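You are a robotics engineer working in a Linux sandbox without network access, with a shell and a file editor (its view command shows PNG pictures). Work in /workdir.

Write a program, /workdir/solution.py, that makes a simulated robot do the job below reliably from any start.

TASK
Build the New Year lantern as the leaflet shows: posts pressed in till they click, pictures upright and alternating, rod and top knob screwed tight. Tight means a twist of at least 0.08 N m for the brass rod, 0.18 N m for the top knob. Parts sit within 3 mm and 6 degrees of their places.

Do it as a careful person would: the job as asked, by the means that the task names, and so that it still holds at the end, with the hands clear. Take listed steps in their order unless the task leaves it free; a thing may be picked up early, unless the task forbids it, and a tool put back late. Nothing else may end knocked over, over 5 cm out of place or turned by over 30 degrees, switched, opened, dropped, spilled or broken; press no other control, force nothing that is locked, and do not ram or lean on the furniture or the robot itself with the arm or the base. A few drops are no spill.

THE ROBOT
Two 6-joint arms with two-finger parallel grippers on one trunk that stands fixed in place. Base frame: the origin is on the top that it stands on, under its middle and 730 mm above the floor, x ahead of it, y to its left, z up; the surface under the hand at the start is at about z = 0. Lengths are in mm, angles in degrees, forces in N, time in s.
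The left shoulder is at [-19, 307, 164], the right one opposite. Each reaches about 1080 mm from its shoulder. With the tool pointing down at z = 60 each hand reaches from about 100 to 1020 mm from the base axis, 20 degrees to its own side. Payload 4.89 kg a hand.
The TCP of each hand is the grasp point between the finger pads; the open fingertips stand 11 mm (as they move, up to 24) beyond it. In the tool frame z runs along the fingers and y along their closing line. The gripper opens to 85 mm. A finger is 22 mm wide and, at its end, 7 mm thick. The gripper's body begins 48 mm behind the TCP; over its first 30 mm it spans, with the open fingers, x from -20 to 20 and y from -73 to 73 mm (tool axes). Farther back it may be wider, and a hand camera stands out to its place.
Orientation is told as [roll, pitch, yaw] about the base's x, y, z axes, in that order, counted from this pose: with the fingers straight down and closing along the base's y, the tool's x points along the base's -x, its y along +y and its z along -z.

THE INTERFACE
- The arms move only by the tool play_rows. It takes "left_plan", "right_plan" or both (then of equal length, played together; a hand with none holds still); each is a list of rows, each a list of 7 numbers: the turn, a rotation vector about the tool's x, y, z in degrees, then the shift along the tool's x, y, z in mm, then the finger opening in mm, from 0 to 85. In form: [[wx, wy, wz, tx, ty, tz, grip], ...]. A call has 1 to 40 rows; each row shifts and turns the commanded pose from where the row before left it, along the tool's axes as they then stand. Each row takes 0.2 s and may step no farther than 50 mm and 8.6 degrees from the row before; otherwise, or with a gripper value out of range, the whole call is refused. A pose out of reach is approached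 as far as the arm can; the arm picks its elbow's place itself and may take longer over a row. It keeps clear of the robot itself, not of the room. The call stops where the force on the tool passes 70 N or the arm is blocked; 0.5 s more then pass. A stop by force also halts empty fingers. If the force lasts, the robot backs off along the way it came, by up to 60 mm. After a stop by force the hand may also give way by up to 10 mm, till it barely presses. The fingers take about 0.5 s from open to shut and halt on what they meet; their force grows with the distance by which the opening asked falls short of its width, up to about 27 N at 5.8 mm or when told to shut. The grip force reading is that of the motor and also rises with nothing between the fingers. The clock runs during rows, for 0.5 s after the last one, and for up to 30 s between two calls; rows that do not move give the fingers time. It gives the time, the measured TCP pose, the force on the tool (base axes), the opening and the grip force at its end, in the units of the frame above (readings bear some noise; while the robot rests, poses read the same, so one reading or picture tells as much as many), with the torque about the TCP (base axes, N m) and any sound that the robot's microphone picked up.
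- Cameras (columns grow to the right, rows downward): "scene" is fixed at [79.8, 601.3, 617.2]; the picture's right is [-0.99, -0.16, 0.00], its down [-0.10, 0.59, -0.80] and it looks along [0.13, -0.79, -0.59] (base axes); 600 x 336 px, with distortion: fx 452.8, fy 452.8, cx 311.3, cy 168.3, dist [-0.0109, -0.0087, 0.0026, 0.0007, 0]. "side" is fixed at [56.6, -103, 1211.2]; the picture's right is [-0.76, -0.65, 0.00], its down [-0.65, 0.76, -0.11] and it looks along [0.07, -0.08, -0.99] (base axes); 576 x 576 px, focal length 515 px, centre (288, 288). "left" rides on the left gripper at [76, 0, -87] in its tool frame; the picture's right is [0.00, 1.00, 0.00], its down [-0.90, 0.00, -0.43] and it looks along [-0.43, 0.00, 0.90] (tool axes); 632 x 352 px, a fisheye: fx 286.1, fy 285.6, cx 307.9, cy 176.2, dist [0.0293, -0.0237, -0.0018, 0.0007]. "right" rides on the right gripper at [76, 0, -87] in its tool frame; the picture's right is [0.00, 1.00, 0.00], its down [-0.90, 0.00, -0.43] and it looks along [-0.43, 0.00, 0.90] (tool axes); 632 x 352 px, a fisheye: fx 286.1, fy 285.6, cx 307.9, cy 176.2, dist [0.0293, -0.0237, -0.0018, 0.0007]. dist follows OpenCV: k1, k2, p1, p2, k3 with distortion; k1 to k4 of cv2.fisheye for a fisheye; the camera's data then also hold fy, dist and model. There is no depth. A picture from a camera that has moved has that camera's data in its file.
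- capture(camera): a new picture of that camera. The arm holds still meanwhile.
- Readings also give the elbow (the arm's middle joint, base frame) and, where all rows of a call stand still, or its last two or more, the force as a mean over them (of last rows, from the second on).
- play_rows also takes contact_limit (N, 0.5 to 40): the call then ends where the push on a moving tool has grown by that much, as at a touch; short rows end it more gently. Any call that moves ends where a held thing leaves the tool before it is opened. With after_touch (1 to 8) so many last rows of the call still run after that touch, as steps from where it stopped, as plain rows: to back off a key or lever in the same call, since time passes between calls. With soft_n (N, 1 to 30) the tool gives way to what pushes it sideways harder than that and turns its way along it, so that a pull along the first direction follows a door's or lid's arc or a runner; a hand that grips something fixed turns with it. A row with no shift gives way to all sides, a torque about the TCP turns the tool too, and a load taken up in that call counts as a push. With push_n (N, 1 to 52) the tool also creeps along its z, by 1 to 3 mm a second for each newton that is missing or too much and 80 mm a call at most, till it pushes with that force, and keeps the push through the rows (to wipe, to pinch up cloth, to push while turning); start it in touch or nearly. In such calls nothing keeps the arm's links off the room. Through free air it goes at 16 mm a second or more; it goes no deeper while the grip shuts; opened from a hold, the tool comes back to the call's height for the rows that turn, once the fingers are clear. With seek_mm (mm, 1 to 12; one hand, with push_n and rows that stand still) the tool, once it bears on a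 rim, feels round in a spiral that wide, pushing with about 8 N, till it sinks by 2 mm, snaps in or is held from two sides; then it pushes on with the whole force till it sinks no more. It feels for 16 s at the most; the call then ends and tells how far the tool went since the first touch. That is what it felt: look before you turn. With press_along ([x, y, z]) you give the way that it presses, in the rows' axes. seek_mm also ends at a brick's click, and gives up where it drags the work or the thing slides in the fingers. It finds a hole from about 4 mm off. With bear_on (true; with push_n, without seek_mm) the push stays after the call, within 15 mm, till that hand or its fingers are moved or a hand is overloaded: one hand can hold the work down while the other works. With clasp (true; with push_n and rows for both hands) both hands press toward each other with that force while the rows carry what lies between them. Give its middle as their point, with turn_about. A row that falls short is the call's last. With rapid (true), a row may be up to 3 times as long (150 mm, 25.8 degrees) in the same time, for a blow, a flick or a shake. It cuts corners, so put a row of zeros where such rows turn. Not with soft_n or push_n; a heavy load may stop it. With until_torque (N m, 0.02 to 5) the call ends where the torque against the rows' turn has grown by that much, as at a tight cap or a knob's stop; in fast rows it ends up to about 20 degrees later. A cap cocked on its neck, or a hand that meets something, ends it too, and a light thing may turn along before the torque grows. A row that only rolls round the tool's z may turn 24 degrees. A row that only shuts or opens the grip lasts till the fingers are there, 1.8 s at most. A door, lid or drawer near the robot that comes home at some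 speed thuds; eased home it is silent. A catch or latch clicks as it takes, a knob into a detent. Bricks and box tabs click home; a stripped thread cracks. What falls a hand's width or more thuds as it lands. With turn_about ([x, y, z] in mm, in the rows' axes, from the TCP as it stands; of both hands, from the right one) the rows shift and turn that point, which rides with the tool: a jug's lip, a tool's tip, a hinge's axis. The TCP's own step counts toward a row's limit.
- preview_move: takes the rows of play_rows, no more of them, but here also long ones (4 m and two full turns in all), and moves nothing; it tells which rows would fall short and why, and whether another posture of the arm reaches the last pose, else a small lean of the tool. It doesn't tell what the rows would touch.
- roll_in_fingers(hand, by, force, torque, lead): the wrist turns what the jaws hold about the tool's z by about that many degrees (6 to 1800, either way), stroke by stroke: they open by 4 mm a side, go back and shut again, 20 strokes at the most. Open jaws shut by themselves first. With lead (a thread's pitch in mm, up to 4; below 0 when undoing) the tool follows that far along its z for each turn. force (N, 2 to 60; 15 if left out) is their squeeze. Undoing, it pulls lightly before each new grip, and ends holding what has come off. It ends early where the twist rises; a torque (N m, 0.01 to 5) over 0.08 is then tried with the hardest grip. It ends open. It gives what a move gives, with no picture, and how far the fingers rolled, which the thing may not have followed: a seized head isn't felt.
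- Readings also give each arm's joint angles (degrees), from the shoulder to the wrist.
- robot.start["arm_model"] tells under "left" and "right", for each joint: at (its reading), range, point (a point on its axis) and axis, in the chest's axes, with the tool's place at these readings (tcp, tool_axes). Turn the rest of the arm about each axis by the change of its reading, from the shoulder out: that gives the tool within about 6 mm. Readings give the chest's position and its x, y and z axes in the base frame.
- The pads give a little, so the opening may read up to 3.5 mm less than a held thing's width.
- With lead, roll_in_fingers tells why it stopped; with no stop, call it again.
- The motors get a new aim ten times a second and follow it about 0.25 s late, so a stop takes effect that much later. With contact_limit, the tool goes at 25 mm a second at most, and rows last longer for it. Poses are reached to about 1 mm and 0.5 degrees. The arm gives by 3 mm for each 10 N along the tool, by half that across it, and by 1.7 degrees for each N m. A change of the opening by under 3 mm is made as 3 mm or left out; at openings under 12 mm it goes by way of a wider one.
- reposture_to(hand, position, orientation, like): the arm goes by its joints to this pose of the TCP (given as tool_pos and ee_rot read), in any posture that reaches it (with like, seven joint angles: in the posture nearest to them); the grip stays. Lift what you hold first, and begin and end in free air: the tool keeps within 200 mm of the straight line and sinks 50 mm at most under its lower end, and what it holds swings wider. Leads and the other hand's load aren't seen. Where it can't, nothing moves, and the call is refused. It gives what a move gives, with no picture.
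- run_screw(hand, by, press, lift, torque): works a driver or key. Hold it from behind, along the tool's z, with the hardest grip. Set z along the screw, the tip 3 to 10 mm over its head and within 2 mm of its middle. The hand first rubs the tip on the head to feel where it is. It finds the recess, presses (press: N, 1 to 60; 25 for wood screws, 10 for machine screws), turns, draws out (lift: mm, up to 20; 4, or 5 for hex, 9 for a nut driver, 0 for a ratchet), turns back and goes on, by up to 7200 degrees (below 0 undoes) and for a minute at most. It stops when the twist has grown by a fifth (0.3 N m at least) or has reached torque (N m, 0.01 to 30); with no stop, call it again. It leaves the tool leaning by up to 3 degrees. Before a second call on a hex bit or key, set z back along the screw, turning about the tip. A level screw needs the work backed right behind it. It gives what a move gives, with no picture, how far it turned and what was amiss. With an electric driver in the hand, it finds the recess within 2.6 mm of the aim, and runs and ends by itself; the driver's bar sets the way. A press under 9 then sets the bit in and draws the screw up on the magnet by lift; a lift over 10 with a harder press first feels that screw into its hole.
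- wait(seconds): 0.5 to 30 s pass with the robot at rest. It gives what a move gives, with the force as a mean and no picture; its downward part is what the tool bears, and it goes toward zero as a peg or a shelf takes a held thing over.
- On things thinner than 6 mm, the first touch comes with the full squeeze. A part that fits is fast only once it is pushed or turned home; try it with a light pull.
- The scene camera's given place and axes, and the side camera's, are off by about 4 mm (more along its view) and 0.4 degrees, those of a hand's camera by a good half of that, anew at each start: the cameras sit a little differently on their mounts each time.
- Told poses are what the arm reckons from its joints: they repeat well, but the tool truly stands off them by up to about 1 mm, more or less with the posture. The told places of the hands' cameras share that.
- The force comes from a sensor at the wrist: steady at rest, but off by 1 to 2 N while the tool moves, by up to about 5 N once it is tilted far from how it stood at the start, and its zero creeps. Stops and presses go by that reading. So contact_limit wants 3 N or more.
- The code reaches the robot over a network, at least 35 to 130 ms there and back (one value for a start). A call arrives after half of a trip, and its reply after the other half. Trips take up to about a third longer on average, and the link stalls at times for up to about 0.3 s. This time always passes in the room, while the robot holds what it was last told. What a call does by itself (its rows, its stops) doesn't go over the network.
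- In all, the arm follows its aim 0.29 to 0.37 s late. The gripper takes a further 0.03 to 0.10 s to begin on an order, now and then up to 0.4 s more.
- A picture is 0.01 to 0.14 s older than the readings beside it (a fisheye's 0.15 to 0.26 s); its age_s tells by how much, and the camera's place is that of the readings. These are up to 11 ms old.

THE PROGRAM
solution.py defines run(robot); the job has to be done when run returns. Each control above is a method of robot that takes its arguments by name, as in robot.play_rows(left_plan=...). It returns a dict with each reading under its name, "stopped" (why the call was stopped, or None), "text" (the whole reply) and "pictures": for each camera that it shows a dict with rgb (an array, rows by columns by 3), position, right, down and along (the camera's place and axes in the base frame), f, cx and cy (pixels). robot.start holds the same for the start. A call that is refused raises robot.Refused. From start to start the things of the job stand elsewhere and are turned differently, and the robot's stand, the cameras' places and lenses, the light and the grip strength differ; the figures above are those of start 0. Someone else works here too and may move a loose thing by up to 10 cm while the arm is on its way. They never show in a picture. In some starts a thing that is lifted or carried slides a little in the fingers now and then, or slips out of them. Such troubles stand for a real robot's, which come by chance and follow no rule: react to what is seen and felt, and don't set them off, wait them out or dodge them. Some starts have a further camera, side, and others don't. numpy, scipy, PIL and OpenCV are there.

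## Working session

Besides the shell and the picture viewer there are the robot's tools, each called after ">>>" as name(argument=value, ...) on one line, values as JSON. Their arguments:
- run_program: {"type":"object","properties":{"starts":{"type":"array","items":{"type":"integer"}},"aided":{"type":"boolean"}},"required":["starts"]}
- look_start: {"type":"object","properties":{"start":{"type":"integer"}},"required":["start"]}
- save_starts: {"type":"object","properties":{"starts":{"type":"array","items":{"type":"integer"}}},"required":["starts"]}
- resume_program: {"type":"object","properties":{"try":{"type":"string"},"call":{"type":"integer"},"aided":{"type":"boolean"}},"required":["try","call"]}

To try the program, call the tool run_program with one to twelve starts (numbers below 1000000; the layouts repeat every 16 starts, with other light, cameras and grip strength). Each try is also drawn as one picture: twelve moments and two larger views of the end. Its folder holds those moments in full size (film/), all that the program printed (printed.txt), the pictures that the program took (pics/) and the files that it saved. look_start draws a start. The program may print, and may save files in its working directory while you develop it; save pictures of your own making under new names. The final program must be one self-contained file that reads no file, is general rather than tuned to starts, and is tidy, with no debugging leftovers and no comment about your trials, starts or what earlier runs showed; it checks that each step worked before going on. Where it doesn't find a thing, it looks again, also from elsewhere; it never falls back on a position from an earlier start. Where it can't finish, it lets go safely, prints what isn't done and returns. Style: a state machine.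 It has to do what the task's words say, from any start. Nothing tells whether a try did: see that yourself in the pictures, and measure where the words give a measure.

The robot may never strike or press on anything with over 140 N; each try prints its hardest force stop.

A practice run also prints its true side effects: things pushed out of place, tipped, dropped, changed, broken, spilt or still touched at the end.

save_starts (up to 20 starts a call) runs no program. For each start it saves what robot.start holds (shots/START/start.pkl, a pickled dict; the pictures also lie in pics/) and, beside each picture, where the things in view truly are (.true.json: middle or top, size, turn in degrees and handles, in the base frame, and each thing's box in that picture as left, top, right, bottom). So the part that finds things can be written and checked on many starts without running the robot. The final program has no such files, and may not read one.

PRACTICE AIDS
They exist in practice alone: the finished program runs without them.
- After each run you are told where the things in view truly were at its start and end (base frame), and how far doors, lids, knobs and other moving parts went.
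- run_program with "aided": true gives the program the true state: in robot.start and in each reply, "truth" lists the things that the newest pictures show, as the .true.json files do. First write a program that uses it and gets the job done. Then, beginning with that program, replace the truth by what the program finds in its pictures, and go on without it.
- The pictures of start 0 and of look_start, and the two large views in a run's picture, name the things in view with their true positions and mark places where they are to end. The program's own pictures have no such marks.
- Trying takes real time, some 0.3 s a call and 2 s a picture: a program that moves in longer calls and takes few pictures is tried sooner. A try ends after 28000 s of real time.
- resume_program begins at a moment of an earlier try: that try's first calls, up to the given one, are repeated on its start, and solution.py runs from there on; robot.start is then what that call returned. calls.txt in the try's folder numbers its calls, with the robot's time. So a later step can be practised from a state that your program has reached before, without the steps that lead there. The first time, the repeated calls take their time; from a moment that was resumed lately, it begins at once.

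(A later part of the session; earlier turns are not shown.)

```bash
cd /workdir; cat src/c_view.py src/d_parts.py
```

```text
# ---------------------------------------------------------------- pictures and outlines

CAMERA_MOUNT = Pose((76, 0, -87), Rotation.from_matrix([[0, -0.903, -0.43], [1, 0, 0], [0, -0.43, 0.903]]).as_matrix())


COLOURS = ("wood", "red", "dark", "gold", "green", "white", "cream")


def ramp(value, none, full):
    return np.clip((value - none) / (full - none), 0, 1)


def colour_shares(rgb, usable):
    """How much each pixel looks like each of the job's colours, judged against the table's wood."""
    logs = np.log(cv2.GaussianBlur(rgb.astype(np.float32), (0, 0), 0.7) + 6)
    hues = np.dstack([logs[..., 0] - logs[..., 1], logs[..., 1] - logs[..., 2], logs[..., 1]])
    wood, pool = vec(0.15, 0.27, 4.9), hues[::3, ::3][usable[::3, ::3] > 0]
    for window in (1.0, 0.6, 0.6):
        alike = pool[np.all(np.abs(pool - wood) < (0.11 * window, 0.14 * window, 0.8), 1)]
        wood = np.median(alike, 0) if len(alike) > 200 else wood
    red, yellow, light = np.moveaxis(hues - wood.astype(np.float32), 2, 0)
    tint = red - 0.4 * yellow
    scarlet = ramp(tint, 0.2, 0.35) * ramp(light + red, -0.6, -0.35)
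    gold = ramp(yellow - 0.9 * np.maximum(red, 0), 0.2, 0.4)
    return np.dstack([
        ramp(np.abs(tint), 0.09, 0.05) * ramp(yellow, -0.14, -0.09) * ramp(yellow, 0.3, 0.2) * ramp(light, -1.4, -1.1),
        scarlet, ramp(tint, 0.06, 0.14) * ramp(light + red, -0.1, -0.35) * (1 - scarlet) * (1 - gold), gold,
        ramp(red, -0.18, -0.3) * ramp(yellow, -0.25, -0.15),
        ramp(yellow, -0.07, -0.12) * ramp(np.abs(red + 0.08), 0.14, 0.09) * ramp(light, -0.6, -0.3),
        ramp(tint, -0.02, -0.045) * ramp(red, -0.25, -0.18) * ramp(yellow, -0.15, -0.1) * ramp(yellow, 0.4, 0.3)])


class View:
    """A hand camera's picture, which maps between points and pixels."""

    def __init__(self, picture, tool, opening=85.0, mount=CAMERA_MOUNT):
        self.rgb = np.asarray(picture["rgb"])
        self.focal = vec(picture["f"], picture.get("fy", picture["f"]))
        self.centre = vec(picture["cx"], picture["cy"])
        self.bend = vec(picture["dist"])
        self.tool = tool
        self.camera = tool @ mount
        self.tones = cv2.GaussianBlur(np.sqrt(self.rgb.astype(np.float32) / 255), (0, 0), 0.6)
        rows, columns = np.indices(self.rgb.shape[:2])
        self.open = (np.hypot(columns - self.centre[0], rows - self.centre[1]) < 1.07 * self.focal[0]).astype(np.uint8)
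        self.open[:3] = self.open[-3:] = self.open[:, :3] = self.open[:, -3:] = 0
        self.hide(placed(tool, np.vstack([HAND_BODY[:2], hand_balls(opening)[len(HAND_BODY):]])), 3)

    def colours(self):
        return colour_shares(self.rgb, self.open).astype(np.float32)

    def hide(self, balls, margin=0.0):
        """Marks the pixels that these balls cover as telling nothing."""
        local = (balls[:, :3] - self.camera.p) @ self.camera.R
        away = np.linalg.norm(local, axis=1)
        for pixel, size, ahead in zip(self.pixels(balls[:, :3]), (balls[:, 3] + margin) / away, local[:, 2] / away):
            if size < 1 and ahead > 0.17:
                cv2.circle(self.open, tuple(int(round(c)) for c in pixel),
                           int(1.08 * self.focal[0] * math.asin(size)) + 1, 0, -1)

    def distortion(self, angle):
        return 1 + np.polyval(vec(self.bend[::-1], 0), angle ** 2)

    def pixels(self, points, camera=None):
        camera = camera or self.camera
        local = (np.asarray(points, float) - camera.p) @ camera.R
        out = np.hypot(local[..., 0], local[..., 1]) + 1e-9
        angle = np.minimum(np.arctan2(out, local[..., 2]), 1.4)
        return local[..., :2] * (angle * self.distortion(angle) / out)[..., None] * self.focal + self.centre

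    def rays(self, pixels):
        offset = (np.asarray(pixels, float) - self.centre) / self.focal
        bent = np.hypot(offset[..., 0], offset[..., 1]) + 1e-9
        angle = bent
        for _ in range(8):
            angle = bent / self.distortion(np.minimum(angle, 1.4))
        local = np.concatenate([offset * (np.sin(angle) / bent)[..., None], np.cos(angle)[..., None]], -1)
        return local @ self.camera.R.T

    def on_level(self, pixels, z):
        rays = self.rays(pixels)
        return self.camera.p + rays * ((z - self.camera.p[2]) / rays[..., 2])[..., None]

    def shows(self, pixels):
        return sample(self.open, pixels, cv2.INTER_NEAREST) > 0


def sample(image, pixels, method=cv2.INTER_LINEAR):
    """The image's values at any array of pixels; zero outside it."""
    spots = np.asarray(pixels, np.float32).reshape(-1, 2)
    padded = np.resize(spots, (len(spots) // 1024 + 1, 1024, 2))
    values = cv2.remap(image, padded, None, method).reshape(-1, *image.shape[2:])
    return values[:len(spots)].reshape(*np.shape(pixels)[:-1], *image.shape[2:])


# An outline has a row for each sample of an edge: its point, its tangent, the direction across it, and
# 1 where the picture gets lighter in that direction, -1 where darker, 0 where it may do either.

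def segment(a, b, across, lighter=0, spacing=3.0):
    a, b = vec(a), vec(b)
    count = max(2, round(norm(b - a) / spacing))
    points = a + (b - a) * (np.arange(count)[:, None] + 0.5) / count
    return np.c_[points, np.tile(vec(unit(b - a), across, lighter), (count, 1))]


def circle(radius, z, lighter=0, centre=(0, 0), count=24):
    out = np.array([heading(360 * k / count) for k in range(count)])
    return np.c_[vec(centre[:2], z) + radius * out, np.cross(UP, out), out, np.full(count, lighter)]


def rectangle(half_x, half_y, z, lighter=0, spacing=3.0):
    return np.vstack([segment((-half_x, s * half_y, z), (half_x, s * half_y, z), (0, s, 0), lighter, spacing)
                      for s in (-1, 1)] +
                     [segment((s * half_x, -half_y * 0.7, z), (s * half_x, half_y * 0.7, z), (s, 0, 0), lighter, spacing)
                      for s in (-1, 1)])


def moved(pose, outline):
    return np.c_[pose(outline[:, :3]), outline[:, 3:6] @ pose.R.T, outline[:, 6:9] @ pose.R.T, outline[:, 9]]


def sixfold(outline):
    return np.vstack([moved(flat((0, 0), 60 * k), outline) for k in range(6)])


def hexagon(radius, z, lighter=0, spacing=5.0):
    return sixfold(segment(radius * heading(0) + z * UP, radius * heading(60) + z * UP, heading(30), lighter, spacing))


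def flanks(eye, radius, low, high, centre=(0, 0), lighter=0, spacing=4.0):
    """The two lines along which an upright cylinder's side turns away from the eye."""
    towards = vec(eye[:2], 0) - vec(centre[:2], 0)
    spread = math.degrees(math.acos(min(1.0, radius / (norm(towards) + 1e-9))))
    outs = [heading(bearing(towards) + s * spread) for s in (-1, 1)]
    return np.vstack([segment(vec(centre[:2], low) + radius * out, vec(centre[:2], high) + radius * out, out,
                              lighter, spacing) for out in outs])


def facing(outline, eye, sign=1):
    """The samples whose outward direction points to the eye's side, or with sign -1 away from it."""
    return outline[sign * np.sum((eye - outline[:, :3]) * outline[:, 6:9], 1) > 0]


def in_picture(view, outline):
    """Pixels and unit normals of an outline that is given in the base frame."""
    pixels = view.pixels(outline[:, :3])
    along = unit(view.pixels(outline[:, :3] + 0.2 * outline[:, 3:6]) - pixels)
    normals = np.c_[-along[:, 1], along[:, 0]]
    outward = np.sum(normals * (view.pixels(outline[:, :3] + 0.2 * outline[:, 6:9]) - pixels), 1)
    return pixels, normals * np.where(outward < 0, -1, 1)[:, None]


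EDGE_FLOOR, EDGE_FULL = 0.02, 0.09
EDGE_ERROR, INDEPENDENT_EDGES = 0.35, 16


def edge_profiles(view, outline, reach):
    """For each sample, how strong an edge lies at each half pixel along its normal."""
    pixels, normals = in_picture(view, outline)
    offsets = np.arange(-2 * reach - 2, 2 * reach + 3) / 2
    spots = pixels[:, None] + offsets[:, None] * normals[:, None]
    sideways = np.c_[normals[:, 1], -normals[:, 0]][:, None]
    tones = sum(sample(view.tones, spots + s * sideways) for s in (-1.2, 0, 1.2)) / 3
    change = tones[:, 4:] - tones[:, :-4]
    strength = np.linalg.norm(change, axis=2)
    strength[(change @ vec(0.5, 0.3, 0.2)) * outline[:, 9:] < 0] = 0
    seen = view.shows(spots)
    strength[~(seen[:, 4:] & seen[:, :-4])] = 0
    return pixels, normals, offsets[2:-2], strength


def find_edges(view, outline, reach):
    """The nearest clear edge to each sample: its pixel, the normal there, a weight and the offset."""
    pixels, normals, offsets, strength = edge_profiles(view, outline, reach)
    before, middle, after = strength[:, :-2], strength[:, 1:-1], strength[:, 2:]
    peaks = (middle >= before) & (middle > after) & (middle > EDGE_FLOOR) & (before > 0) & (after > 0)
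    merit = peaks * np.sqrt(middle) * np.exp(-0.7 * (offsets[1:-1] / reach) ** 2)
    rows, best = np.arange(len(pixels)), merit.argmax(1)
    a, b, c = before[rows, best], middle[rows, best], after[rows, best]
    offset = offsets[1:-1][best] + 0.25 * (a - c) / np.minimum(a - 2 * b + c, -1e-6)
    weight = (merit[rows, best] > 0) * np.minimum(1, b / EDGE_FULL)
    offset = np.where(weight > 0, offset, 0)
    return pixels + offset[:, None] * normals, normals, weight, offset


def nudged(pose, change):
    """The pose shifted and turned along its own axes."""
    return pose @ Pose(change[:3], turn(change[3:]))


def in_sight(view, points, blockers):
    return view.shows(view.pixels(points)) & ~hidden(points, view.camera.p, blockers, 1.0)


def fit_outline(views, shape, pose, slack, blockers=NO_SOLIDS, reaches=(4, 3, 2, 2), mount_slack=None):
    """Fits a shape's pose to the edges in the views.

    shape(eye) gives the outline seen from eye, in the thing's own frame; slack says how far each of the pose's
    six values may stray. With mount_slack the camera's mount is fitted too. Gives the pose, the share of
    the visible outline that lies on edges, and the mount.
    """
    mount = views[0].tool.inverse() @ views[0].camera
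    scale = vec(slack, np.zeros(6) if mount_slack is None else mount_slack)
    free = np.flatnonzero(scale)

    def unpack(values):
        change = np.zeros(12)
        change[free] = values * scale[free]
        return nudged(pose, change[:6]), nudged(mount, change[6:])

    def match(values, reach):
        thing, camera = unpack(values)
        found = []
        for view in views:
            view.camera = view.camera if mount_slack is None else view.tool @ camera
            outline = shape(thing.inverse()(view.camera.p))
            outline = outline[in_sight(view, thing(outline[:, :3]), blockers)]
            if len(outline):
                found.append((view, outline[:, :3], *find_edges(view, moved(thing, outline), reach)))
        return found

    def errors(values, found):
        thing, camera = unpack(values)
        return vec(*[np.sum(normals * (view.pixels(thing(points), None if mount_slack is None else view.tool @ camera)
                                       - pixels), 1) for view, points, pixels, normals, *_ in found])

    values, unity = np.zeros(len(free)), np.eye(len(free))
    for reach in reaches if len(free) else ():
        found = match(values, reach)
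        if not found:
            return pose, 0.0, mount
        trust = vec(*[weight ** 2 * min(1, INDEPENDENT_EDGES / len(weight)) for *_, weight, _ in found])
        error = errors(values, found)
        slopes = np.stack([(errors(values + 0.01 * step, found) - error) / 0.01 for step in unity], 1)
        step = np.zeros(len(free))
        for spread in reach * vec(1, 0.6, 0.4, 0.3, 0.25, 0.25):
            weighted = slopes.T * trust / (1 + ((error + slopes @ step) / spread) ** 2) / EDGE_ERROR ** 2
            step = -np.linalg.solve(weighted @ slopes + unity, weighted @ error + values)
        values = values + step
    hits = [(weight > 0.3) & (np.abs(offset) < 1.0) for *_, weight, offset in match(values, 2)]
    thing, camera = unpack(values)
    return thing, float(vec(*hits).mean()) if sum(map(len, hits)) > 8 else 0.0, camera


def disc(reach, step=1.0):
    """Level shifts up to this long."""
    line = np.arange(-math.ceil(reach / step), math.ceil(reach / step) + 1) * step
    return np.array([(x, y, 0) for x in line for y in line if math.hypot(x, y) <= reach + 0.1], float)


def search_outline(views, shape, pose, shifts, turns=(0,), blockers=NO_SOLIDS):
    """The pose, shifted and turned about the upright by those of the given amounts that lay most of it on edges."""
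    best, lengths = (-1.0, pose), np.linalg.norm(shifts, axis=1)
    for angle in turns:
        thing, score = Pose(pose.p, yawed(angle) @ pose.R), -0.06 * lengths / (lengths.max() + 5)
        for view in views:
            outline = moved(thing, shape(thing.inverse()(view.camera.p)))
            outline = outline[~hidden(outline[:, :3], view.camera.p, blockers)]
            outline = outline[::max(1, len(outline) // 200)]
            if len(outline):
                _, normals = in_picture(view, outline)
                spots = view.pixels(outline[None, :, :3] + shifts[:, None])
                change = sample(view.tones, spots + 1.5 * normals) - sample(view.tones, spots - 1.5 * normals)
                strength = np.minimum(np.linalg.norm(change, axis=2) / (1.5 * EDGE_FULL), 1)
                strength[(change @ vec(0.5, 0.3, 0.2)) * outline[:, 9] < 0] = 0
                seen = view.shows(spots)
                score = score + (strength * seen).sum(1) / np.maximum(seen.sum(1), 0.6 * len(outline))
        if score.max() > best[0]:
            best = (float(score.max()), thing + shifts[score.argmax()])
    return best[1]


# ---------------------------------------------------------------- the parts

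def lathe(*steps):
    """Solids for stacked cylinders, each given as radius, bottom and top."""
    return np.vstack([solid((0, 0), top, radius, bottom=bottom) for radius, bottom, top in steps])


def solids_at(pose, solids):
    """Solids of an upright thing, in the frame that its pose is given in."""
    out = solids.copy()
    out[:, :2] = solids[:, :2] @ pose.R[:2, :2].T + pose.p[:2]
    out[:, 2:4] = solids[:, 2:4] @ pose.R[:2, :2].T
    out[:, 7:] += pose.p[2]
    return out


def point_gaps(points, solids):
    points = np.reshape(points, (-1, 3))
    return solid_gaps(np.c_[points, np.zeros(len(points))], solids).min(1)


def footprint_gaps(points, solids, nearest=True):
    """Level distances from the points to the solids, or to the nearest of them."""
    gaps = solid_gaps(np.c_[points[:, :2], np.zeros((len(points), 2))],
                      np.c_[solids[:, :7], np.tile((-1e3, 1e3), (len(solids), 1))])
    return gaps.min(1, initial=1e3) if nearest else gaps


def skin_of(block):
    """Points all over a solid's side."""
    x, y, cos, sin, half_x, half_y, radius, bottom, top = block
    if radius > max(half_x, half_y):
        count = max(6, round(radius / 4))
        rim = radius * np.array([heading(360 * k / count)[:2] for k in range(count)])
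    else:
        corners = np.array([(-1, -1), (1, -1), (1, 1), (-1, 1)]) * (half_x + radius, half_y + radius)
        rim = np.vstack([np.linspace(a, b, math.ceil(norm(b - a) / 27), endpoint=False)
                         for a, b in zip(corners, np.roll(corners, -1, 0))])
    rim = rim @ np.array([[cos, sin], [-sin, cos]]) + (x, y)
    levels = np.linspace(bottom, top, math.ceil((top - bottom) / 30) + 1)
    return np.vstack([np.c_[rim, np.full(len(rim), z)] for z in levels])


def box_edges(half_x, half_y, bottom, top, spacing=4.0):
    uprights = [segment((sx * half_x, sy * half_y, bottom), (sx * half_x, sy * half_y, top), (sx, sy, 0), 0, spacing)
                for sx in (-1, 1) for sy in (-1, 1)]
    return np.vstack([rectangle(half_x, half_y, z, 0, spacing) for z in (bottom, top)] + uprights)


def paint(**shares):
    return np.array([shares.get(colour, 0.0) for colour in COLOURS], np.float32)


ON_SIDE = np.array([[0.0, 0.0, -1.0], [0.0, 1.0, 0.0], [1.0, 0.0, 0.0]])
ON_FACE = ON_SIDE @ yawed(-90)


class Kind:
    """A part's shape and look. Its own frame stands upright under its middle."""

    def __init__(self, name, blocks, colour, edges, fold=0, turned=()):
        self.name, self.blocks, self.colour, self.edges = name, blocks, colour, edges
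        self.fold, self.turned = fold, turned
        self.skins = [skin_of(block) for block in blocks]
        self.skin = np.vstack(self.skins)
        self.core = np.vstack([0.85 * skin + 0.15 * skin.mean(0) for skin in self.skins])
        self.height = blocks[:, 8].max()
        self.middle = self.height / 2 * UP
        self.radius = np.linalg.norm(self.skin[:, :2], axis=1).max()
        self.lying = None
        if self.height > 2 * self.radius:
            self.lying = Pose((self.height / 2, 0, blocks[0, 5] if fold else self.radius), ON_FACE if fold else ON_SIDE)

    def resting(self, pose, within=3.0):
        """The exact pose of standing or lying on the table that this pose comes within so many mm and degrees of."""
        middle, slopes = pose(self.middle), np.degrees(np.arccos(np.clip(np.abs(pose.R[2]), 0, 1)))
        if pose.tilt < within:
            rest = flat(middle, pose.yaw)
        elif self.lying and (slopes[1] if self.fold else 90 - slopes[2]) < within:
            rest = flat(middle, bearing(-pose.R[:, 2])) @ self.lying
        else:
            return None
        return rest if abs(rest(self.middle)[2] - middle[2]) < within else None

    def flipped(self, pose):
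        return pose @ Pose(2 * self.middle, turn((180, 0, 0)))

    def outline(self, eye):
        """The edges that an eye at this place in the part's frame can see."""
        outline = np.vstack([self.edges] + [flanks(eye, *step) for step in self.turned])
        return outline[~hidden(outline[:, :3], eye, self.blocks)]


def turned_kind(name, colour, steps, *edges):
    return Kind(name, lathe(*steps), colour, np.vstack(edges), turned=[s for s in steps if s[2] - s[1] > 7])


def hexagon_solids(radius, bottom, top, inner=0.0):
    """Three boxes that fill a hexagon, or six that make a hexagonal frame."""
    apothem, within = radius * 0.866, inner * 0.866
    if not inner:
        return np.vstack([solid((0, 0), top, 0, (radius / 2, apothem), 60 * k, bottom) for k in range(3)])
    return np.vstack([solid((apothem + within) / 2 * heading(30 + 60 * k), top, 0,
                            (radius / 2, (apothem - within) / 2), 120 + 60 * k, bottom) for k in range(6)])


def side_place(k, z=0.0):
    return flat(PANE_APOTHEM * heading(30 + 60 * k), 120 + 60 * k, z)


POST_CIRCLE, PANE_APOTHEM = 70.0, 60.6
BASE_TOP, CROWN_SEAT = 25.7, 116.0
MAHOGANY, BRASS = paint(dark=1, red=0.6, white=0.4), paint(gold=1)

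BASE = Kind("base", np.vstack([hexagon_solids(94, 0, 8), hexagon_solids(88, 8, BASE_TOP), lathe((4, BASE_TOP, 37))]),
            MAHOGANY, np.vstack([sixfold(circle(4.9, BASE_TOP, 1, (POST_CIRCLE, 0), 12)), hexagon(88, BASE_TOP),
                                 sixfold(moved(side_place(0), rectangle(27, 2.8, BASE_TOP, 1, 5)))]), 6)
CROWN = Kind("crown", hexagon_solids(90, 0, 10, 50), MAHOGANY,
             np.vstack([sixfold(circle(5.7, 10, 0, (POST_CIRCLE, 0), 12)), hexagon(90, 10), hexagon(50, 10),
                        sixfold(moved(side_place(0), rectangle(27.5, 3.25, 10, 0, 5)))]), 6)
ROOF = Kind("roof", np.vstack([hexagon_solids(80, 0, 18), hexagon_solids(100, 18, 20), lathe((62, 20, 27), (38, 27, 35),
                                                                                          (16.5, 35, 56))]),
            paint(red=1, dark=0.3), np.vstack([hexagon(100, 20), circle(16.5, 56), circle(7.8, 56, 1)]), 6)
ROD = turned_kind("rod", BRASS, [(7, 0, 155), (4, 155, 175)], circle(7, 0), circle(7, 155), circle(3.3, 175, count=12))
RING = turned_kind("light ring", paint(white=1, gold=0.6), [(29, 0, 10), (24, 10, 20)], circle(29, 0, count=40),
                   circle(29, 10, count=40), circle(23.8, 20, count=32), circle(7.8, 20, 1))
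TUBE = turned_kind("shade tube", paint(gold=1, dark=0.3), [(27.5, 0, 70)], circle(27.5, 0, count=40),
                   circle(27.5, 70, count=40), circle(25, 70, count=40))
POST = turned_kind("post", paint(dark=1, red=0.6, gold=0.3), [(4.4, 0, 10), (7, 10, 101), (4, 101, 113), (2.6, 113, 117)],
                   circle(4, 0, count=12), circle(7, 10, count=16), circle(7, 101, count=16), circle(2.5, 117, count=8),
                   *[circle(7, z, count=16) for z in (18.3, 21.3, 89.3, 92.3)])
JADE = turned_kind("jade ring", paint(green=1), [(15, 0, 10)], circle(15, 0, count=32), circle(15, 10, count=32),
                   circle(4.9, 10, count=16))
KNOB = turned_kind("top knob", BRASS, [(13, 0, 16), (8.5, 16, 22), (4, 22, 28)], circle(13, 0, count=32),
                   circle(13, 16, count=32), circle(4, 28, count=16))
PANE_EDGES = np.vstack([box_edges(26, 2, 0, 126, 6)] + [segment((x, -1, z), (x, 1, z), (x / 26, 0, 0), spacing=0.17)
                                                        for x in (-26, 26) for z in (0, 126)])
BLOSSOM = Kind("blossom pane", solid((0, 0), 126, 0, (26, 2), bottom=0), paint(red=1, dark=0.7), PANE_EDGES, 2)
BAMBOO = Kind("bamboo pane", BLOSSOM.blocks, paint(cream=1, white=0.7, green=1), PANE_EDGES, 2)
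PANES = (BLOSSOM, BAMBOO)
# A pane's picture begins nearer to its top than to its bottom, so this band is only blank at the bottom end.
TELLING_BAND = np.array([(x, 0, z) for x in range(-23, 24, 1) for z in np.arange(102.5, 111, 0.7)])
RACK_SLOTS = [flat((0, y), 0, 6) for y in (90, 54, 18, -18, -54, -90)]
RACK = Kind("rack", solid((0, 0), 30, 0, (31, 105), bottom=0), paint(wood=1),
            np.vstack([box_edges(31, 105, 0, 30, 5)] +
                      [segment((x, slot.p[1] + s * 2.5, 8), (x, slot.p[1] + s * 2.5, 30), (0, s, 0), 1)
                       for slot in RACK_SLOTS for s in (-1, 1) for x in (-31, 31)]), 2)
POST_HOLES = [flat((x, y), 0, 10) for y in (60, 20, -20) for x in (-21, 21)]
ROD_HOLE = flat((0, -62), 0, 5)
STAND = Kind("stand", solid((0, 0), 20, 0, (39, 85), bottom=0), paint(wood=1), box_edges(39, 85, 0, 20, 5), 1)


class Thing:
    """A part, or a holder of parts, and where it is thought to be."""

    def __init__(self, kind, holder=None, seat=None):
        self.kind, self.holder, self.seat = kind, holder, seat
        self.just_found = False

    @property
    def pose(self):
        """Its pose in the base frame, or None while that is unknown."""
        if self.holder is None or self.seat is None:
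            return self.seat
        return self.holder.pose and self.holder.pose @ self.seat

    @property
    def points(self):
        return self.pose(self.kind.skin)

    @property
    def slack(self):
        """How far each of its pose's six values may stray: along the table if it is level, else only a little."""
        plumb = np.abs(self.pose.R[2]) > 0.99999
        slack = vec(20 * ~plumb, 15 * plumb) if plumb.any() else np.full(6, 0.7)
        return slack * vec(np.ones(5), bool(self.kind.fold))

    def put(self, pose, holder=None):
        self.holder, self.seat = holder, holder.pose.inverse() @ pose if holder else pose

    def solids(self, pose=None):
        pose = pose or self.pose
        if pose.tilt < 3:
            return solids_at(pose, self.kind.blocks)
        boxes = []
        for points in map(pose, self.kind.skins):
            centre, size, yaw = cv2.minAreaRect(points[:, :2].astype(np.float32))
            boxes.append(solid(centre, points[:, 2].max(), 0, vec(size) / 2, yaw, points[:, 2].min()))
        return np.vstack(boxes)
```

```bash
cd /workdir; cat src/e_find.py
```

```text
# ---------------------------------------------------------------- finding things by their colours

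LEVELS = (3, 9, 18, 26, 45, 65, 90, 115, 150)
TABLE_LOW, TABLE_HIGH = vec(-90, -1150), vec(760, 420)


class Evidence:
    """What colour several views give each place in a grid over the table."""

    def __init__(self, views, low=TABLE_LOW, high=TABLE_HIGH, step=4.0, levels=LEVELS):
        self.step, self.levels = step, levels
        self.places = np.dstack(np.meshgrid(*[np.arange(a, b, step) for a, b in zip(low, high)], indexing="ij"))
        self.weight = np.zeros((len(levels), *self.places.shape[:2]), np.float32)
        self.votes = np.zeros((*self.weight.shape, len(COLOURS)), np.float32)
        for view in views:
            self.add(view)

    def at_level(self, z):
        return np.dstack([self.places, np.full(self.places.shape[:2], z)])

    def add(self, view):
        for k, z in enumerate(self.levels):
            points = self.at_level(z)
            pixels = view.pixels(points)
            weight = view.shows(pixels) * np.minimum(1, 550 ** 2 / np.sum((points - view.camera.p) ** 2, 2))
            self.weight[k] += weight
            self.votes[k] += sample(view.colours, pixels) * weight[..., None]

    def share(self, level, colour):
        return self.votes[level] @ colour / (self.weight[level] + 0.2)

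    def scores(self, members):
        """For each place, how well these kinds, at these poses from it, agree with the colours."""
        reach = max(np.abs(pose(kind.skin)[:, :2]).max() for kind, pose in members) + 26
        line = np.arange(-math.ceil(reach / self.step), math.ceil(reach / self.step) + 1) * self.step
        window = np.dstack(np.meshgrid(line, line, [0.0], indexing="ij"))
        gaps = lambda kind, z: np.min([point_gaps(pose.inverse()(window + z * UP), kind.blocks)
                                       for other, pose in members if other is kind], 0).reshape(window.shape[:2])
        mean = lambda image, mask: cv2.filter2D(image, -1, (mask / max(1, mask.sum())).astype(np.float32),
                                                borderType=cv2.BORDER_CONSTANT)
        per_kind, nearest = [], np.full(window.shape[:2], math.inf)
        for kind in dict.fromkeys(kind for kind, _ in members):
            layers, areas = [], []
            for k, z in enumerate(self.levels):
                gap = gaps(kind, z)
                nearest = np.minimum(nearest, gap)
                if gap.min() < 0.5:
                    share = self.share(k, kind.colour)
                    layers.append(mean(share, gap < 1) - 0.7 * mean(share, (gap > 5) & (gap < 18)))
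                    areas.append(np.sum(gap < 1) ** 2)
            per_kind.append(np.average(layers, 0, areas))
        top = max(pose(kind.skin)[:, 2].max() for kind, pose in members)
        if top < 30 and reach < 60:
            per_kind[0] -= 0.5 * mean(self.share(self.levels.index(65), members[0][0].colour), nearest < 1)
        around = (nearest > 8) & (nearest < 26)
        wood = self.share(0, paint(wood=1))
        bare = mean(wood, around) / (mean(self.weight[0] / (self.weight[0] + 0.2), around) + 0.05)
        return np.mean(per_kind, 0) * ramp(bare, 0.1, 0.5 if top > 30 or reach > 60 else 0.8)

    def best(self, members, yaws=(0,), taken=NO_SOLIDS):
        """The pose on the table, off the taken places, at which the members agree best with the colours; its score."""
        allowed = (footprint_gaps(self.places.reshape(-1, 2), taken) > 4).reshape(self.places.shape[:2])
        found = []
        for yaw in yaws:
            scores = allowed * self.scores([(kind, flat((0, 0), yaw) @ pose) for kind, pose in members])
            at = np.unravel_index(scores.argmax(), scores.shape)
            found.append((flat(self.places[at], yaw), float(scores[at])))
        return max(found, key=lambda pair: pair[1])


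FAR = 2000.0


class Backdrop:
    """A view's verdict on places: for those of a colour that no known thing accounts for, against those without it."""

    def __init__(self, view, things, colour):
        self.view, self.eye = view, view.camera.p
        self.depth, worth = np.full(view.open.shape, FAR, np.float32), np.ones(view.open.shape, np.float32)
        for thing in things:
            corners, into = view.pixels(thing.points), thing.pose.inverse()
            low, high = np.clip([corners.min(0) - 8, corners.max(0) + 8], 0, view.open.shape[::-1]).astype(int)
            columns, rows = np.mgrid[low[0]:high[0], low[1]:high[1]].reshape(2, -1)
            behind = cover(into(self.eye + FAR * view.rays(np.c_[columns, rows])), into(self.eye), thing.kind.blocks, 2.5)
            self.depth[rows, columns] = np.minimum(self.depth[rows, columns], FAR * (1 - behind))
            if thing.kind not in (RACK, STAND):
                worth[rows[behind > 0], columns[behind > 0]] = 0.3
        own = np.minimum(view.colours @ colour, 1)
        self.layers = np.dstack([own * worth - 0.5 * (1 - own), view.open, self.depth]).astype(np.float32)

    def verdicts(self, points):
        """The verdict on each point, and whether it is in sight."""
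        verdict, shown, depth = np.moveaxis(sample(self.layers, self.view.pixels(points), cv2.INTER_NEAREST), -1, 0)
        seen = shown * (np.linalg.norm(points - self.eye, axis=-1) < depth + 6)
        return np.stack([verdict * seen, seen])

    def leads(self, count, draw):
        """The eye's place and a ray through a pixel that speaks for the thing, so many times."""
        odds = (np.maximum(self.layers[..., 0], 0) ** 2 * self.view.open).ravel().astype(float) + 1e-9
        rows, columns = np.unravel_index(draw.choice(len(odds), count, p=odds / odds.sum()), self.view.open.shape)
        return np.c_[np.tile(self.eye, (count, 1)), self.view.rays(np.c_[columns, rows])]


def likely_poses(backdrops, solids, rests, yaws, tumble, centre, reach):
    """The few poses near the centre in which these solids agree best with the backdrops.

    Poses are drawn from the rests, turned by an angle within yaws; with tumble, half of them also lean any way by
    about so many degrees and may lie on top of other things. The best are then improved by small random steps.
    """
    draw = np.random.default_rng(0)
    size = np.hypot(solids[:, 4], solids[:, 5]) + solids[:, 6] + 14
    cloud = draw.uniform(vec((solids[:, :2] - size[:, None]).min(0), solids[:, 7].min() - 14),
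                         vec((solids[:, :2] + size[:, None]).max(0), solids[:, 8].max() + 14), (20000, 3))
    gaps = point_gaps(cloud, solids)
    body, halo = cloud[gaps < -0.7][:32], cloud[(gaps > 5) & (gaps < 14)][:16]
    middle = body.mean(0)
    probes = np.vstack([body, halo]) - middle

    def scores(places, axes, leaning):
        points = places[:, None] + probes @ axes.transpose(0, 2, 1)
        verdicts, seen = sum(backdrop.verdicts(points) for backdrop in backdrops)
        score = (verdicts[:, :32].mean(1) - 0.4 * verdicts[:, 32:].mean(1)) / (seen[:, :32].mean(1) + 1)
        return score - 0.05 * leaning - (points[:, :32, 2].min(1) < 0) - (np.linalg.norm((places - centre)[:, :2], axis=1) > reach)

    leads = np.vstack([backdrop.leads(60000 // len(backdrops), draw) for backdrop in backdrops])
    count = len(leads)
    leaning = (draw.random(count) < 0.5) & (tumble > 0)
    chosen = draw.integers(0, len(rests), count)
    axes = turn(draw.normal(0, tumble, (count, 3)) * leaning[:, None]) @ turn(np.outer(draw.uniform(*yaws, count), UP))
    axes = axes @ np.array([rest.R for rest in rests])[chosen]
    lifted = draw.exponential(25, count) * (draw.random(count) < 0.6) - (probes[:32] @ axes[:, 2].T).min(0) + 2
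    heights = np.where(leaning, lifted, vec(*[rest(middle)[2] for rest in rests])[chosen])
    anchors = np.einsum("nij,nj->ni", axes, probes[draw.integers(0, 32, count)])
    places = leads[:, :3] + leads[:, 3:] * ((heights + anchors[:, 2] - leads[:, 2]) / leads[:, 5])[:, None] - anchors
    near = np.flatnonzero(np.linalg.norm((places - centre)[:, :2], axis=1) < reach)[:25000]
    if not len(near):
        return []
    kept = near[np.argsort(-scores(places[near], axes[near], leaning[near]))[:120]]
    places, axes, leaning = places[kept], axes[kept], leaning[kept]
    for step in 9 * 0.78 ** np.arange(10):
        free = np.where(leaning[:, None], 1, (1, 1, 0, 0, 0, 1))
        changes = draw.normal(0, step, (12, len(places), 6)) * free * (np.arange(12) > 0)[:, None, None]
        tried = places + changes[..., :3], turn(changes[..., 3:].reshape(-1, 3)).reshape(12, -1, 3, 3) @ axes
        merits = scores(tried[0].reshape(-1, 3), tried[1].reshape(-1, 3, 3), np.tile(leaning, 12)).reshape(12, -1)
        best = merits.argmax(0), np.arange(len(places))
        places, axes = tried[0][best], tried[1][best]
    found = []
    for k in np.argsort(-merits[best]):
        if len(found) < 4 and all(norm(places[k] - places[other]) > 15 for other in found):
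            found.append(k)
    return [(Pose(places[k] - axes[k] @ middle, axes[k]), float(merits[best][k])) for k in found]
```

```bash
cd /workdir; cat src/f_eye.py
```

```text
# ---------------------------------------------------------------- looking

TABLE_SPOTS = np.array([(x, y, 20) for x in range(-60, 700, 40) for y in range(-1100, 320, 40)], float)
HULL_STEP, HULL_LEVELS = 20.0, vec(12, 35, 65, 100, 140, 185, 235, 290)
GOOD_FIT = 0.42


class Sighting(collections.namedtuple("Sighting", "pose on_edges tone")):
    """A fitted pose, the share of the outline that lies on edges there, and the share that has the right colour."""

    @property
    def good(self):
        if self.tone is None:
            return self.on_edges > GOOD_FIT
        return self.tone > 0.4 and self.on_edges > GOOD_FIT * (1.4 - self.tone)


def sight(view, camera, spots, blockers):
    """How well a hand camera at this pose would see each spot, from 0 to 1."""
    rays, centres = spots - camera.p, blockers[:, :3] - camera.p
    away = np.linalg.norm(rays, axis=1)
    along = unit(rays) @ centres.T
    passing = np.sum(centres ** 2, 1) - along ** 2
    covered = np.any((passing < blockers[:, 3] ** 2) & (along > 0) & (along < away[:, None]), 1)
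    return view.shows(view.pixels(spots, camera)) * ~covered * np.minimum(1, -rays[:, 2] / away * (520 / away) ** 2)


def vantages(swings, count=900):
    """Joint angles that hold the hand high over the table."""
    draw = np.random.default_rng(0).uniform
    for _ in range(count):
        lift, bend = draw(-25, 40), draw(25, 115)
        q = vec(swings[int(draw(0, len(swings)))], lift, 0, bend, lift + bend + draw(-55, 45), draw(45, 135),
                draw(-160, 160))
        points, tool = chain(q)
        if 380 < tool.p[2] < 680 and (points[5] - ARM_BASE) @ heading(q[0]) > 130:
            yield q


def arm_bulk(q):
    return np.vstack([PEDESTAL, arm_balls(chain(q)[0])[:-5]])


def clutter_seen(views, known):
    """Solids for what stands on the table besides the known things: all that no view looks past to bare wood."""
    cells = np.dstack(np.meshgrid(*[np.arange(a, b, HULL_STEP) for a, b in zip(TABLE_LOW + 20, TABLE_HIGH + (0, 300))],
                                  indexing="ij"))
    points = np.concatenate([np.broadcast_to(cells, (len(HULL_LEVELS), *cells.shape)),
                             np.broadcast_to(HULL_LEVELS[:, None, None, None], (len(HULL_LEVELS), *cells.shape[:2], 1))], 3)
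    free = np.zeros(points.shape[:3], bool)
    for view in views:
        wood = cv2.erode(((view.colours[..., 0] > 0.4) * view.open).astype(np.uint8), np.ones((5, 5), np.uint8))
        free |= sample(wood, view.pixels(points), cv2.INTER_NEAREST) > 0
    height = vec(0, HULL_LEVELS + 15)[np.cumprod(~free, 0).sum(0)]
    ground = points[0].reshape(-1, 3)
    footprints = np.vstack([known, solid(ARM_BASE, 0, SHOULDER_SWEEP), solid((0, 0), 0, 70)])
    height[footprint_gaps(ground, footprints).reshape(height.shape) < 38] = 0
    table = np.flatnonzero(free[0][(cells[:, 0, 0] > 100) & (cells[:, 0, 0] < 520)].mean(0) > 0.4)
    edge = cells[0, table.min(), 1] - HULL_STEP
    height[:, :table.min() + 3] = 0
    labels, _ = ndimage.label(height)
    height[np.bincount(labels.ravel())[labels] < 4] = 0
    height = ndimage.maximum_filter(height, 2)[1::2, 1::2]
    centres = cells[1::2, 1::2] - HULL_STEP / 2
    solids = [solid(centres[at], height[at], 0, (HULL_STEP, HULL_STEP)) for at in zip(*np.nonzero(height))]
    return np.vstack(solids + [solid((300, edge - 500), 12, 0, (600, 500))]), edge


class Eye:
    """Takes pictures with the hand cameras, and finds and measures things in them."""

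    def __init__(self, arm, world):
        self.arm, self.world = arm, world
        self.mount = CAMERA_MOUNT
        self.lens = View(arm.robot.start["pictures"]["right"], arm.tool)

    def snap(self, hand="right"):
        picture = self.arm.robot.capture(camera=hand)["pictures"][hand]
        reply = self.arm.reply
        view = View(picture, read_tool(reply, hand), reply[hand + "_finger_gap"],
                    self.mount if hand == "right" else CAMERA_MOUNT)
        view.hide(np.vstack([MAST, arm_bulk(self.arm.joints), arm_bulk(vec(reply["left_joint angles"])) * (1, -1, 1, 1)]))
        return view

    def look_round(self, count, seen, swings=None, interest=1.0):
        """Views from the high places that add most to what has been seen of the table's spots."""
        room = self.arm.room()
        least = vec(22, -math.inf if swings is not None else 10, 8)
        swings = np.arange(-120.0, 70, 10) if swings is None else swings
        places = np.array([q for q in vantages(swings) if np.all(room(q) > least)]).reshape(-1, 7)
        sights = np.array([sight(self.lens, tool_at(q) @ CAMERA_MOUNT, TABLE_SPOTS,
                                 np.vstack([self.world.fixed, arm_bulk(q)])) for q in places])
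        untried, views = np.ones(len(places), bool), []
        while len(views) < count and untried.any():
            gain = (interest * np.exp(-seen) * (1 - np.exp(-sights))).sum(1)
            best = np.argmax(untried * (gain + 1e-6) / (900 + np.abs(places - self.arm.joints).max(1)))
            way = find_route(self.arm.joints, places[best], room, tries=0)
            if way is None and abs(places[best, 0] - self.arm.joints[0]) > 5:
                untried &= places[:, 0] != places[best, 0]
            untried[best] = False
            if way is not None and self.arm.follow(way):
                views.append(self.snap())
                seen += sights[best]
        return views

    def look_at(self, point, distance, yaw=None, lean=0.0):
        """A view of the point from about this far, yaw and lean, or from as near to that as there is room."""
        room, now = self.arm.room(), self.arm.joints
        sides = (-0.9, 0.9) if self.arm.held and self.arm.held.kind.radius > 40 else (0,)
        options = []
        for turned, leant, away, aside in itertools.product(range(-180, 180, 20), (0, -20, -40, 20, 40), (1, 1.3, 1.7), sides):
            axes = tool_axes(turned + (yaw or 0), lean + leant)
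            camera = Pose(R=axes) @ CAMERA_MOUNT
            q = joints_for(Pose(point - camera.p - away * distance * camera.R @ unit(vec(aside, 0, 1)), axes))
            if q is not None:
                change = np.abs(q - now).max() / 4 if yaw is None else abs(turned)
                options.append((change + 1.5 * abs(leant) + 100 * away, q))
        fitting = (q for _, q in sorted(options, key=lambda option: option[0]) if np.all(room(q) > (18, 6, 5))
                   and sight(self.lens, tool_at(q) @ CAMERA_MOUNT, point[None], arm_bulk(q))[0] > 0)
        for q in itertools.islice(fitting, 12):
            way = find_route(self.arm.joints, q, room, tries=0)
            if way is not None and self.arm.follow(way):
                return self.snap()
        return None

    def look_about(self, point, distance, stances):
        """Views of the point, each from a stance: a turn from where the hand is, a share of the distance, a lean."""
        yaw, way = bearing(-self.arm.tool.R[:, 0]), 1 if self.arm.joints[6] > 0 else -1
        views = [self.look_at(point, share * distance, yaw + way * turned, lean) for turned, share, lean in stances]
        return [view for view in views if view]

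    def shape_of(self, members):
        """The outline function of some things together, in the frame of the first."""
        if len(members) == 1:
            return members[0].kind.outline
        seats = [members[0].pose.inverse() @ thing.pose for thing in members]
        solids = np.vstack([thing.solids(seat) for thing, seat in zip(members, seats)])

        def shape(eye):
            outline = np.vstack([moved(seat, thing.kind.outline(seat.inverse()(eye)))
                                 for thing, seat in zip(members, seats)])
            return outline[~hidden(outline[:, :3], eye, solids)]

        return shape

    def blockers(self, members, views):
        """The solids of the other things that may hide these."""
        solids, middle = self.world.known(members), members[0].pose.p
        reach = max(norm((view.camera.p - middle)[:2]) for view in views) + 110
        return solids[footprint_gaps(middle[None], solids, nearest=False)[0] < reach]

    def likeness(self, views, thing, pose, blockers):
        """The share of the thing's body that has its colour in the views, or None where it is out of sight."""
        points = pose(thing.kind.core)
        shares = vec([], *[sample(view.colours, view.pixels(points))[in_sight(view, points, blockers)] @ thing.kind.colour
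                           for view in views])
        return float(np.minimum(shares, 1).mean()) if len(shares) > 3 else None

    def sighting(self, views, members, shifts, turns, slack):
        """Fits the pose of the first of some things, near where it is thought to be, to the views."""
        thing, shape, blockers = members[0], self.shape_of(members), self.blockers(members, views)
        pose = search_outline(views, shape, thing.pose, shifts, turns, blockers)
        pose, on_edges, _ = fit_outline(views, shape, pose, slack, blockers)
        return Sighting(pose, on_edges, self.likeness(views, thing, pose, blockers) if len(members) == 1 else None)

    def measure(self, views, thing, shifts=disc(0), turns=(0,), slack=None):
        """Looks for a thing, with all that it holds, near where it should be; notes where it is if it is found."""
        seen = self.sighting(views, self.world.group(thing), shifts, turns, thing.slack if slack is None else slack)
        note("measure", thing, seen.pose, seen.on_edges, seen.tone, views, None, seen.good)
        if seen.good:
            thing.put(seen.pose, thing.holder)
        return seen.good

    def confirm(self, view, thing, *search, **options):
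        """Measures a thing that has to be there; one that has just been searched for is believed without that."""
        believed, thing.just_found = thing.just_found, False
        if not self.measure([view], thing, *search, **options) and not believed:
            raise Missing(thing)

    def upright_lead(self, views, pane, blockers):
        """How much busier the band near a pane's top looks than the same band near its bottom, from -1 to 1."""
        busy = []
        for band in (TELLING_BAND, 2 * pane.kind.middle - TELLING_BAND):
            spreads = []
            for view in views:
                side = pane.pose.R[:, 1] @ unit(view.camera.p - pane.pose(pane.kind.middle))
                points = pane.pose(band + (0, math.copysign(2, side), 0))
                points = points[in_sight(view, points, blockers)]
                if abs(side) > 0.3 and len(points) > 0.4 * len(band):
                    spreads.append(norm(sample(view.tones, view.pixels(points)).std(0)))
            busy.append(np.median(spreads) if spreads else 0.025)
        return (busy[0] - busy[1]) / sum(busy)

    def candidates(self, views, thing, centre, reach, guesses):
        """Sightings of a thing, however it lies, within reach of the centre; the most convincing first."""
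        kind, members, last = thing.kind, self.world.group(thing), thing.pose
        others = [other for other in self.world.things if other.pose and other not in members]
        thing.put(Pose())
        coloured = [member for member in members if member.kind not in (RACK, STAND)] or members
        backdrops = [Backdrop(view, others, np.max([member.kind.colour for member in coloured], 0)) for view in views]
        solids = np.vstack([member.solids() for member in coloured])
        if len(members) > 1 or kind in (RACK, STAND):
            drawn = [Pose()], (last.yaw - 28, last.yaw + 28), 0
        else:
            drawn = [Pose(), kind.lying or Pose()], (0, 360), 90 if kind.lying else 15
        poses = likely_poses(backdrops, solids, *drawn, centre, reach) + [(guess, None) for guess in guesses]
        if kind.lying and kind is not TUBE:
            poses += [(kind.flipped(pose), score) for pose, score in poses if score is not None]
        turns = range(-30, 30, 3) if kind.fold == 6 and len(members) == 1 else range(-6, 7, 2)
        found, around = [], self.world.known(members)
        for pose, score in poses:
            thing.put(kind.flipped(pose) if kind is TUBE and pose.tilt > 90 else pose)
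            free = self.sighting(views, members, disc(8, 1.3), turns, vec(6, 6, 6, 6, 6, 6 * bool(kind.fold))).pose
            rest = kind.resting(free, 10)
            for variant in [rest] * bool(rest) + [free] * (not kind.resting(free)):
                thing.put(variant)
                seen = self.sighting(views, members, disc(4 * (variant is rest)), (0,), thing.slack)
                thing.put(seen.pose)
                gap = point_gaps(thing.points, around).min()
                afloat, sunk = variant is free and gap > 10, max(0, -gap - 3) * (score is not None)
                lead = self.upright_lead(views, thing, self.blockers(members, views)) if kind in PANES else 0.0
                merit = (score or 0.1) + seen.on_edges + 0.5 * (seen.tone or 0.5) + 0.3 * lead
                found.append((merit - 0.2 * afloat - 0.03 * sunk, seen))
        thing.put(last)
        found.sort(key=lambda pair: -pair[0])
        note("candidates", thing, centre, reach, guesses, views, found)
        return [seen for _, seen in found]

    def search(self, thing, guesses=()):
        """Finds a thing anew, near where it was last or else anywhere on the table; tells whether it did."""
        kind, last, seen = thing.kind, thing.pose, np.zeros(len(TABLE_SPOTS))
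        centre = last(kind.middle) * (1, 1, 0) if last else ARM_BASE * (1, 1, 0)
        sides, views = ((0, 1, 0), (110, 1, -15), (220, 1, 0)), []
        for reach in (230, 450, FAR) if last else (FAR, FAR):
            near = np.linalg.norm(TABLE_SPOTS - centre, axis=1) < reach
            views += self.look_about(centre, 380, sides) if reach < 300 else self.look_round(5, seen, None, near + 0.02)
            tried = []
            for far in self.candidates(views, thing, centre, reach, guesses) if views else ():
                middle = far.pose(kind.middle)
                if len(tried) < 2 and (far.tone or 1) > 0.3 and all(norm(middle - other) > 40 for other in tried):
                    tried.append(middle)
                    thing.put(far.pose)
                    close = self.look_about(middle, 200 + kind.radius, sides)
                    best = self.candidates(close, thing, middle, 40, [far.pose, *guesses])[0] if len(close) > 1 else far
                    if best.good and best.on_edges > 0.45:
                        thing.put(best.pose)
                        thing.just_found = True
                        return True
            thing.put(last)
        return False

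    def settle_on(self, views, thing):
        """Lays a roughly placed thing on its edges in several far views."""
        members = self.world.group(thing)
        shape, blockers = self.shape_of(members), self.world.known(members)
        views = sorted((view for view in views if view.shows(view.pixels(thing.pose(thing.kind.skin))).mean() > 0.6),
                       key=lambda view: norm(view.camera.p - thing.pose.p))[:4]
        if views:
            pose = search_outline(views, shape, thing.pose, disc(18, 2), range(-10, 11, 2), blockers)
            thing.put(fit_outline(views, shape, pose, thing.slack, blockers, (3, 2))[0])

    def calibrate(self, base):
        """Fits the camera's place on the hand to views of the base from several sides."""
        views = self.look_about(base.pose((0, 0, BASE_TOP)), 190, (
            (0, 1, 0), (80, 1.6, 0), (160, 1, -20), (240, 1, 0), (240, 1.2, -55), (300, 1.05, 25), (40, 1.2, -50)))
        if len(views) < 5:
            raise Trouble("there is no room to look at the base")
        self.confirm(views[0], base, disc(12), range(-8, 9, 2))
        pose, on_edges, mount = fit_outline(views, BASE.outline, base.pose, base.slack, self.blockers([base], views),
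                                            (9, 6, 4, 3, 2, 2), vec(3, 3, 3, 0.5, 0.5, 0.5))
        note("calibrate", base, pose, on_edges, CAMERA_MOUNT.inverse() @ mount)
        if on_edges < GOOD_FIT:
            raise Trouble("the views of the base do not agree")
        base.put(pose)
        self.mount = mount
```

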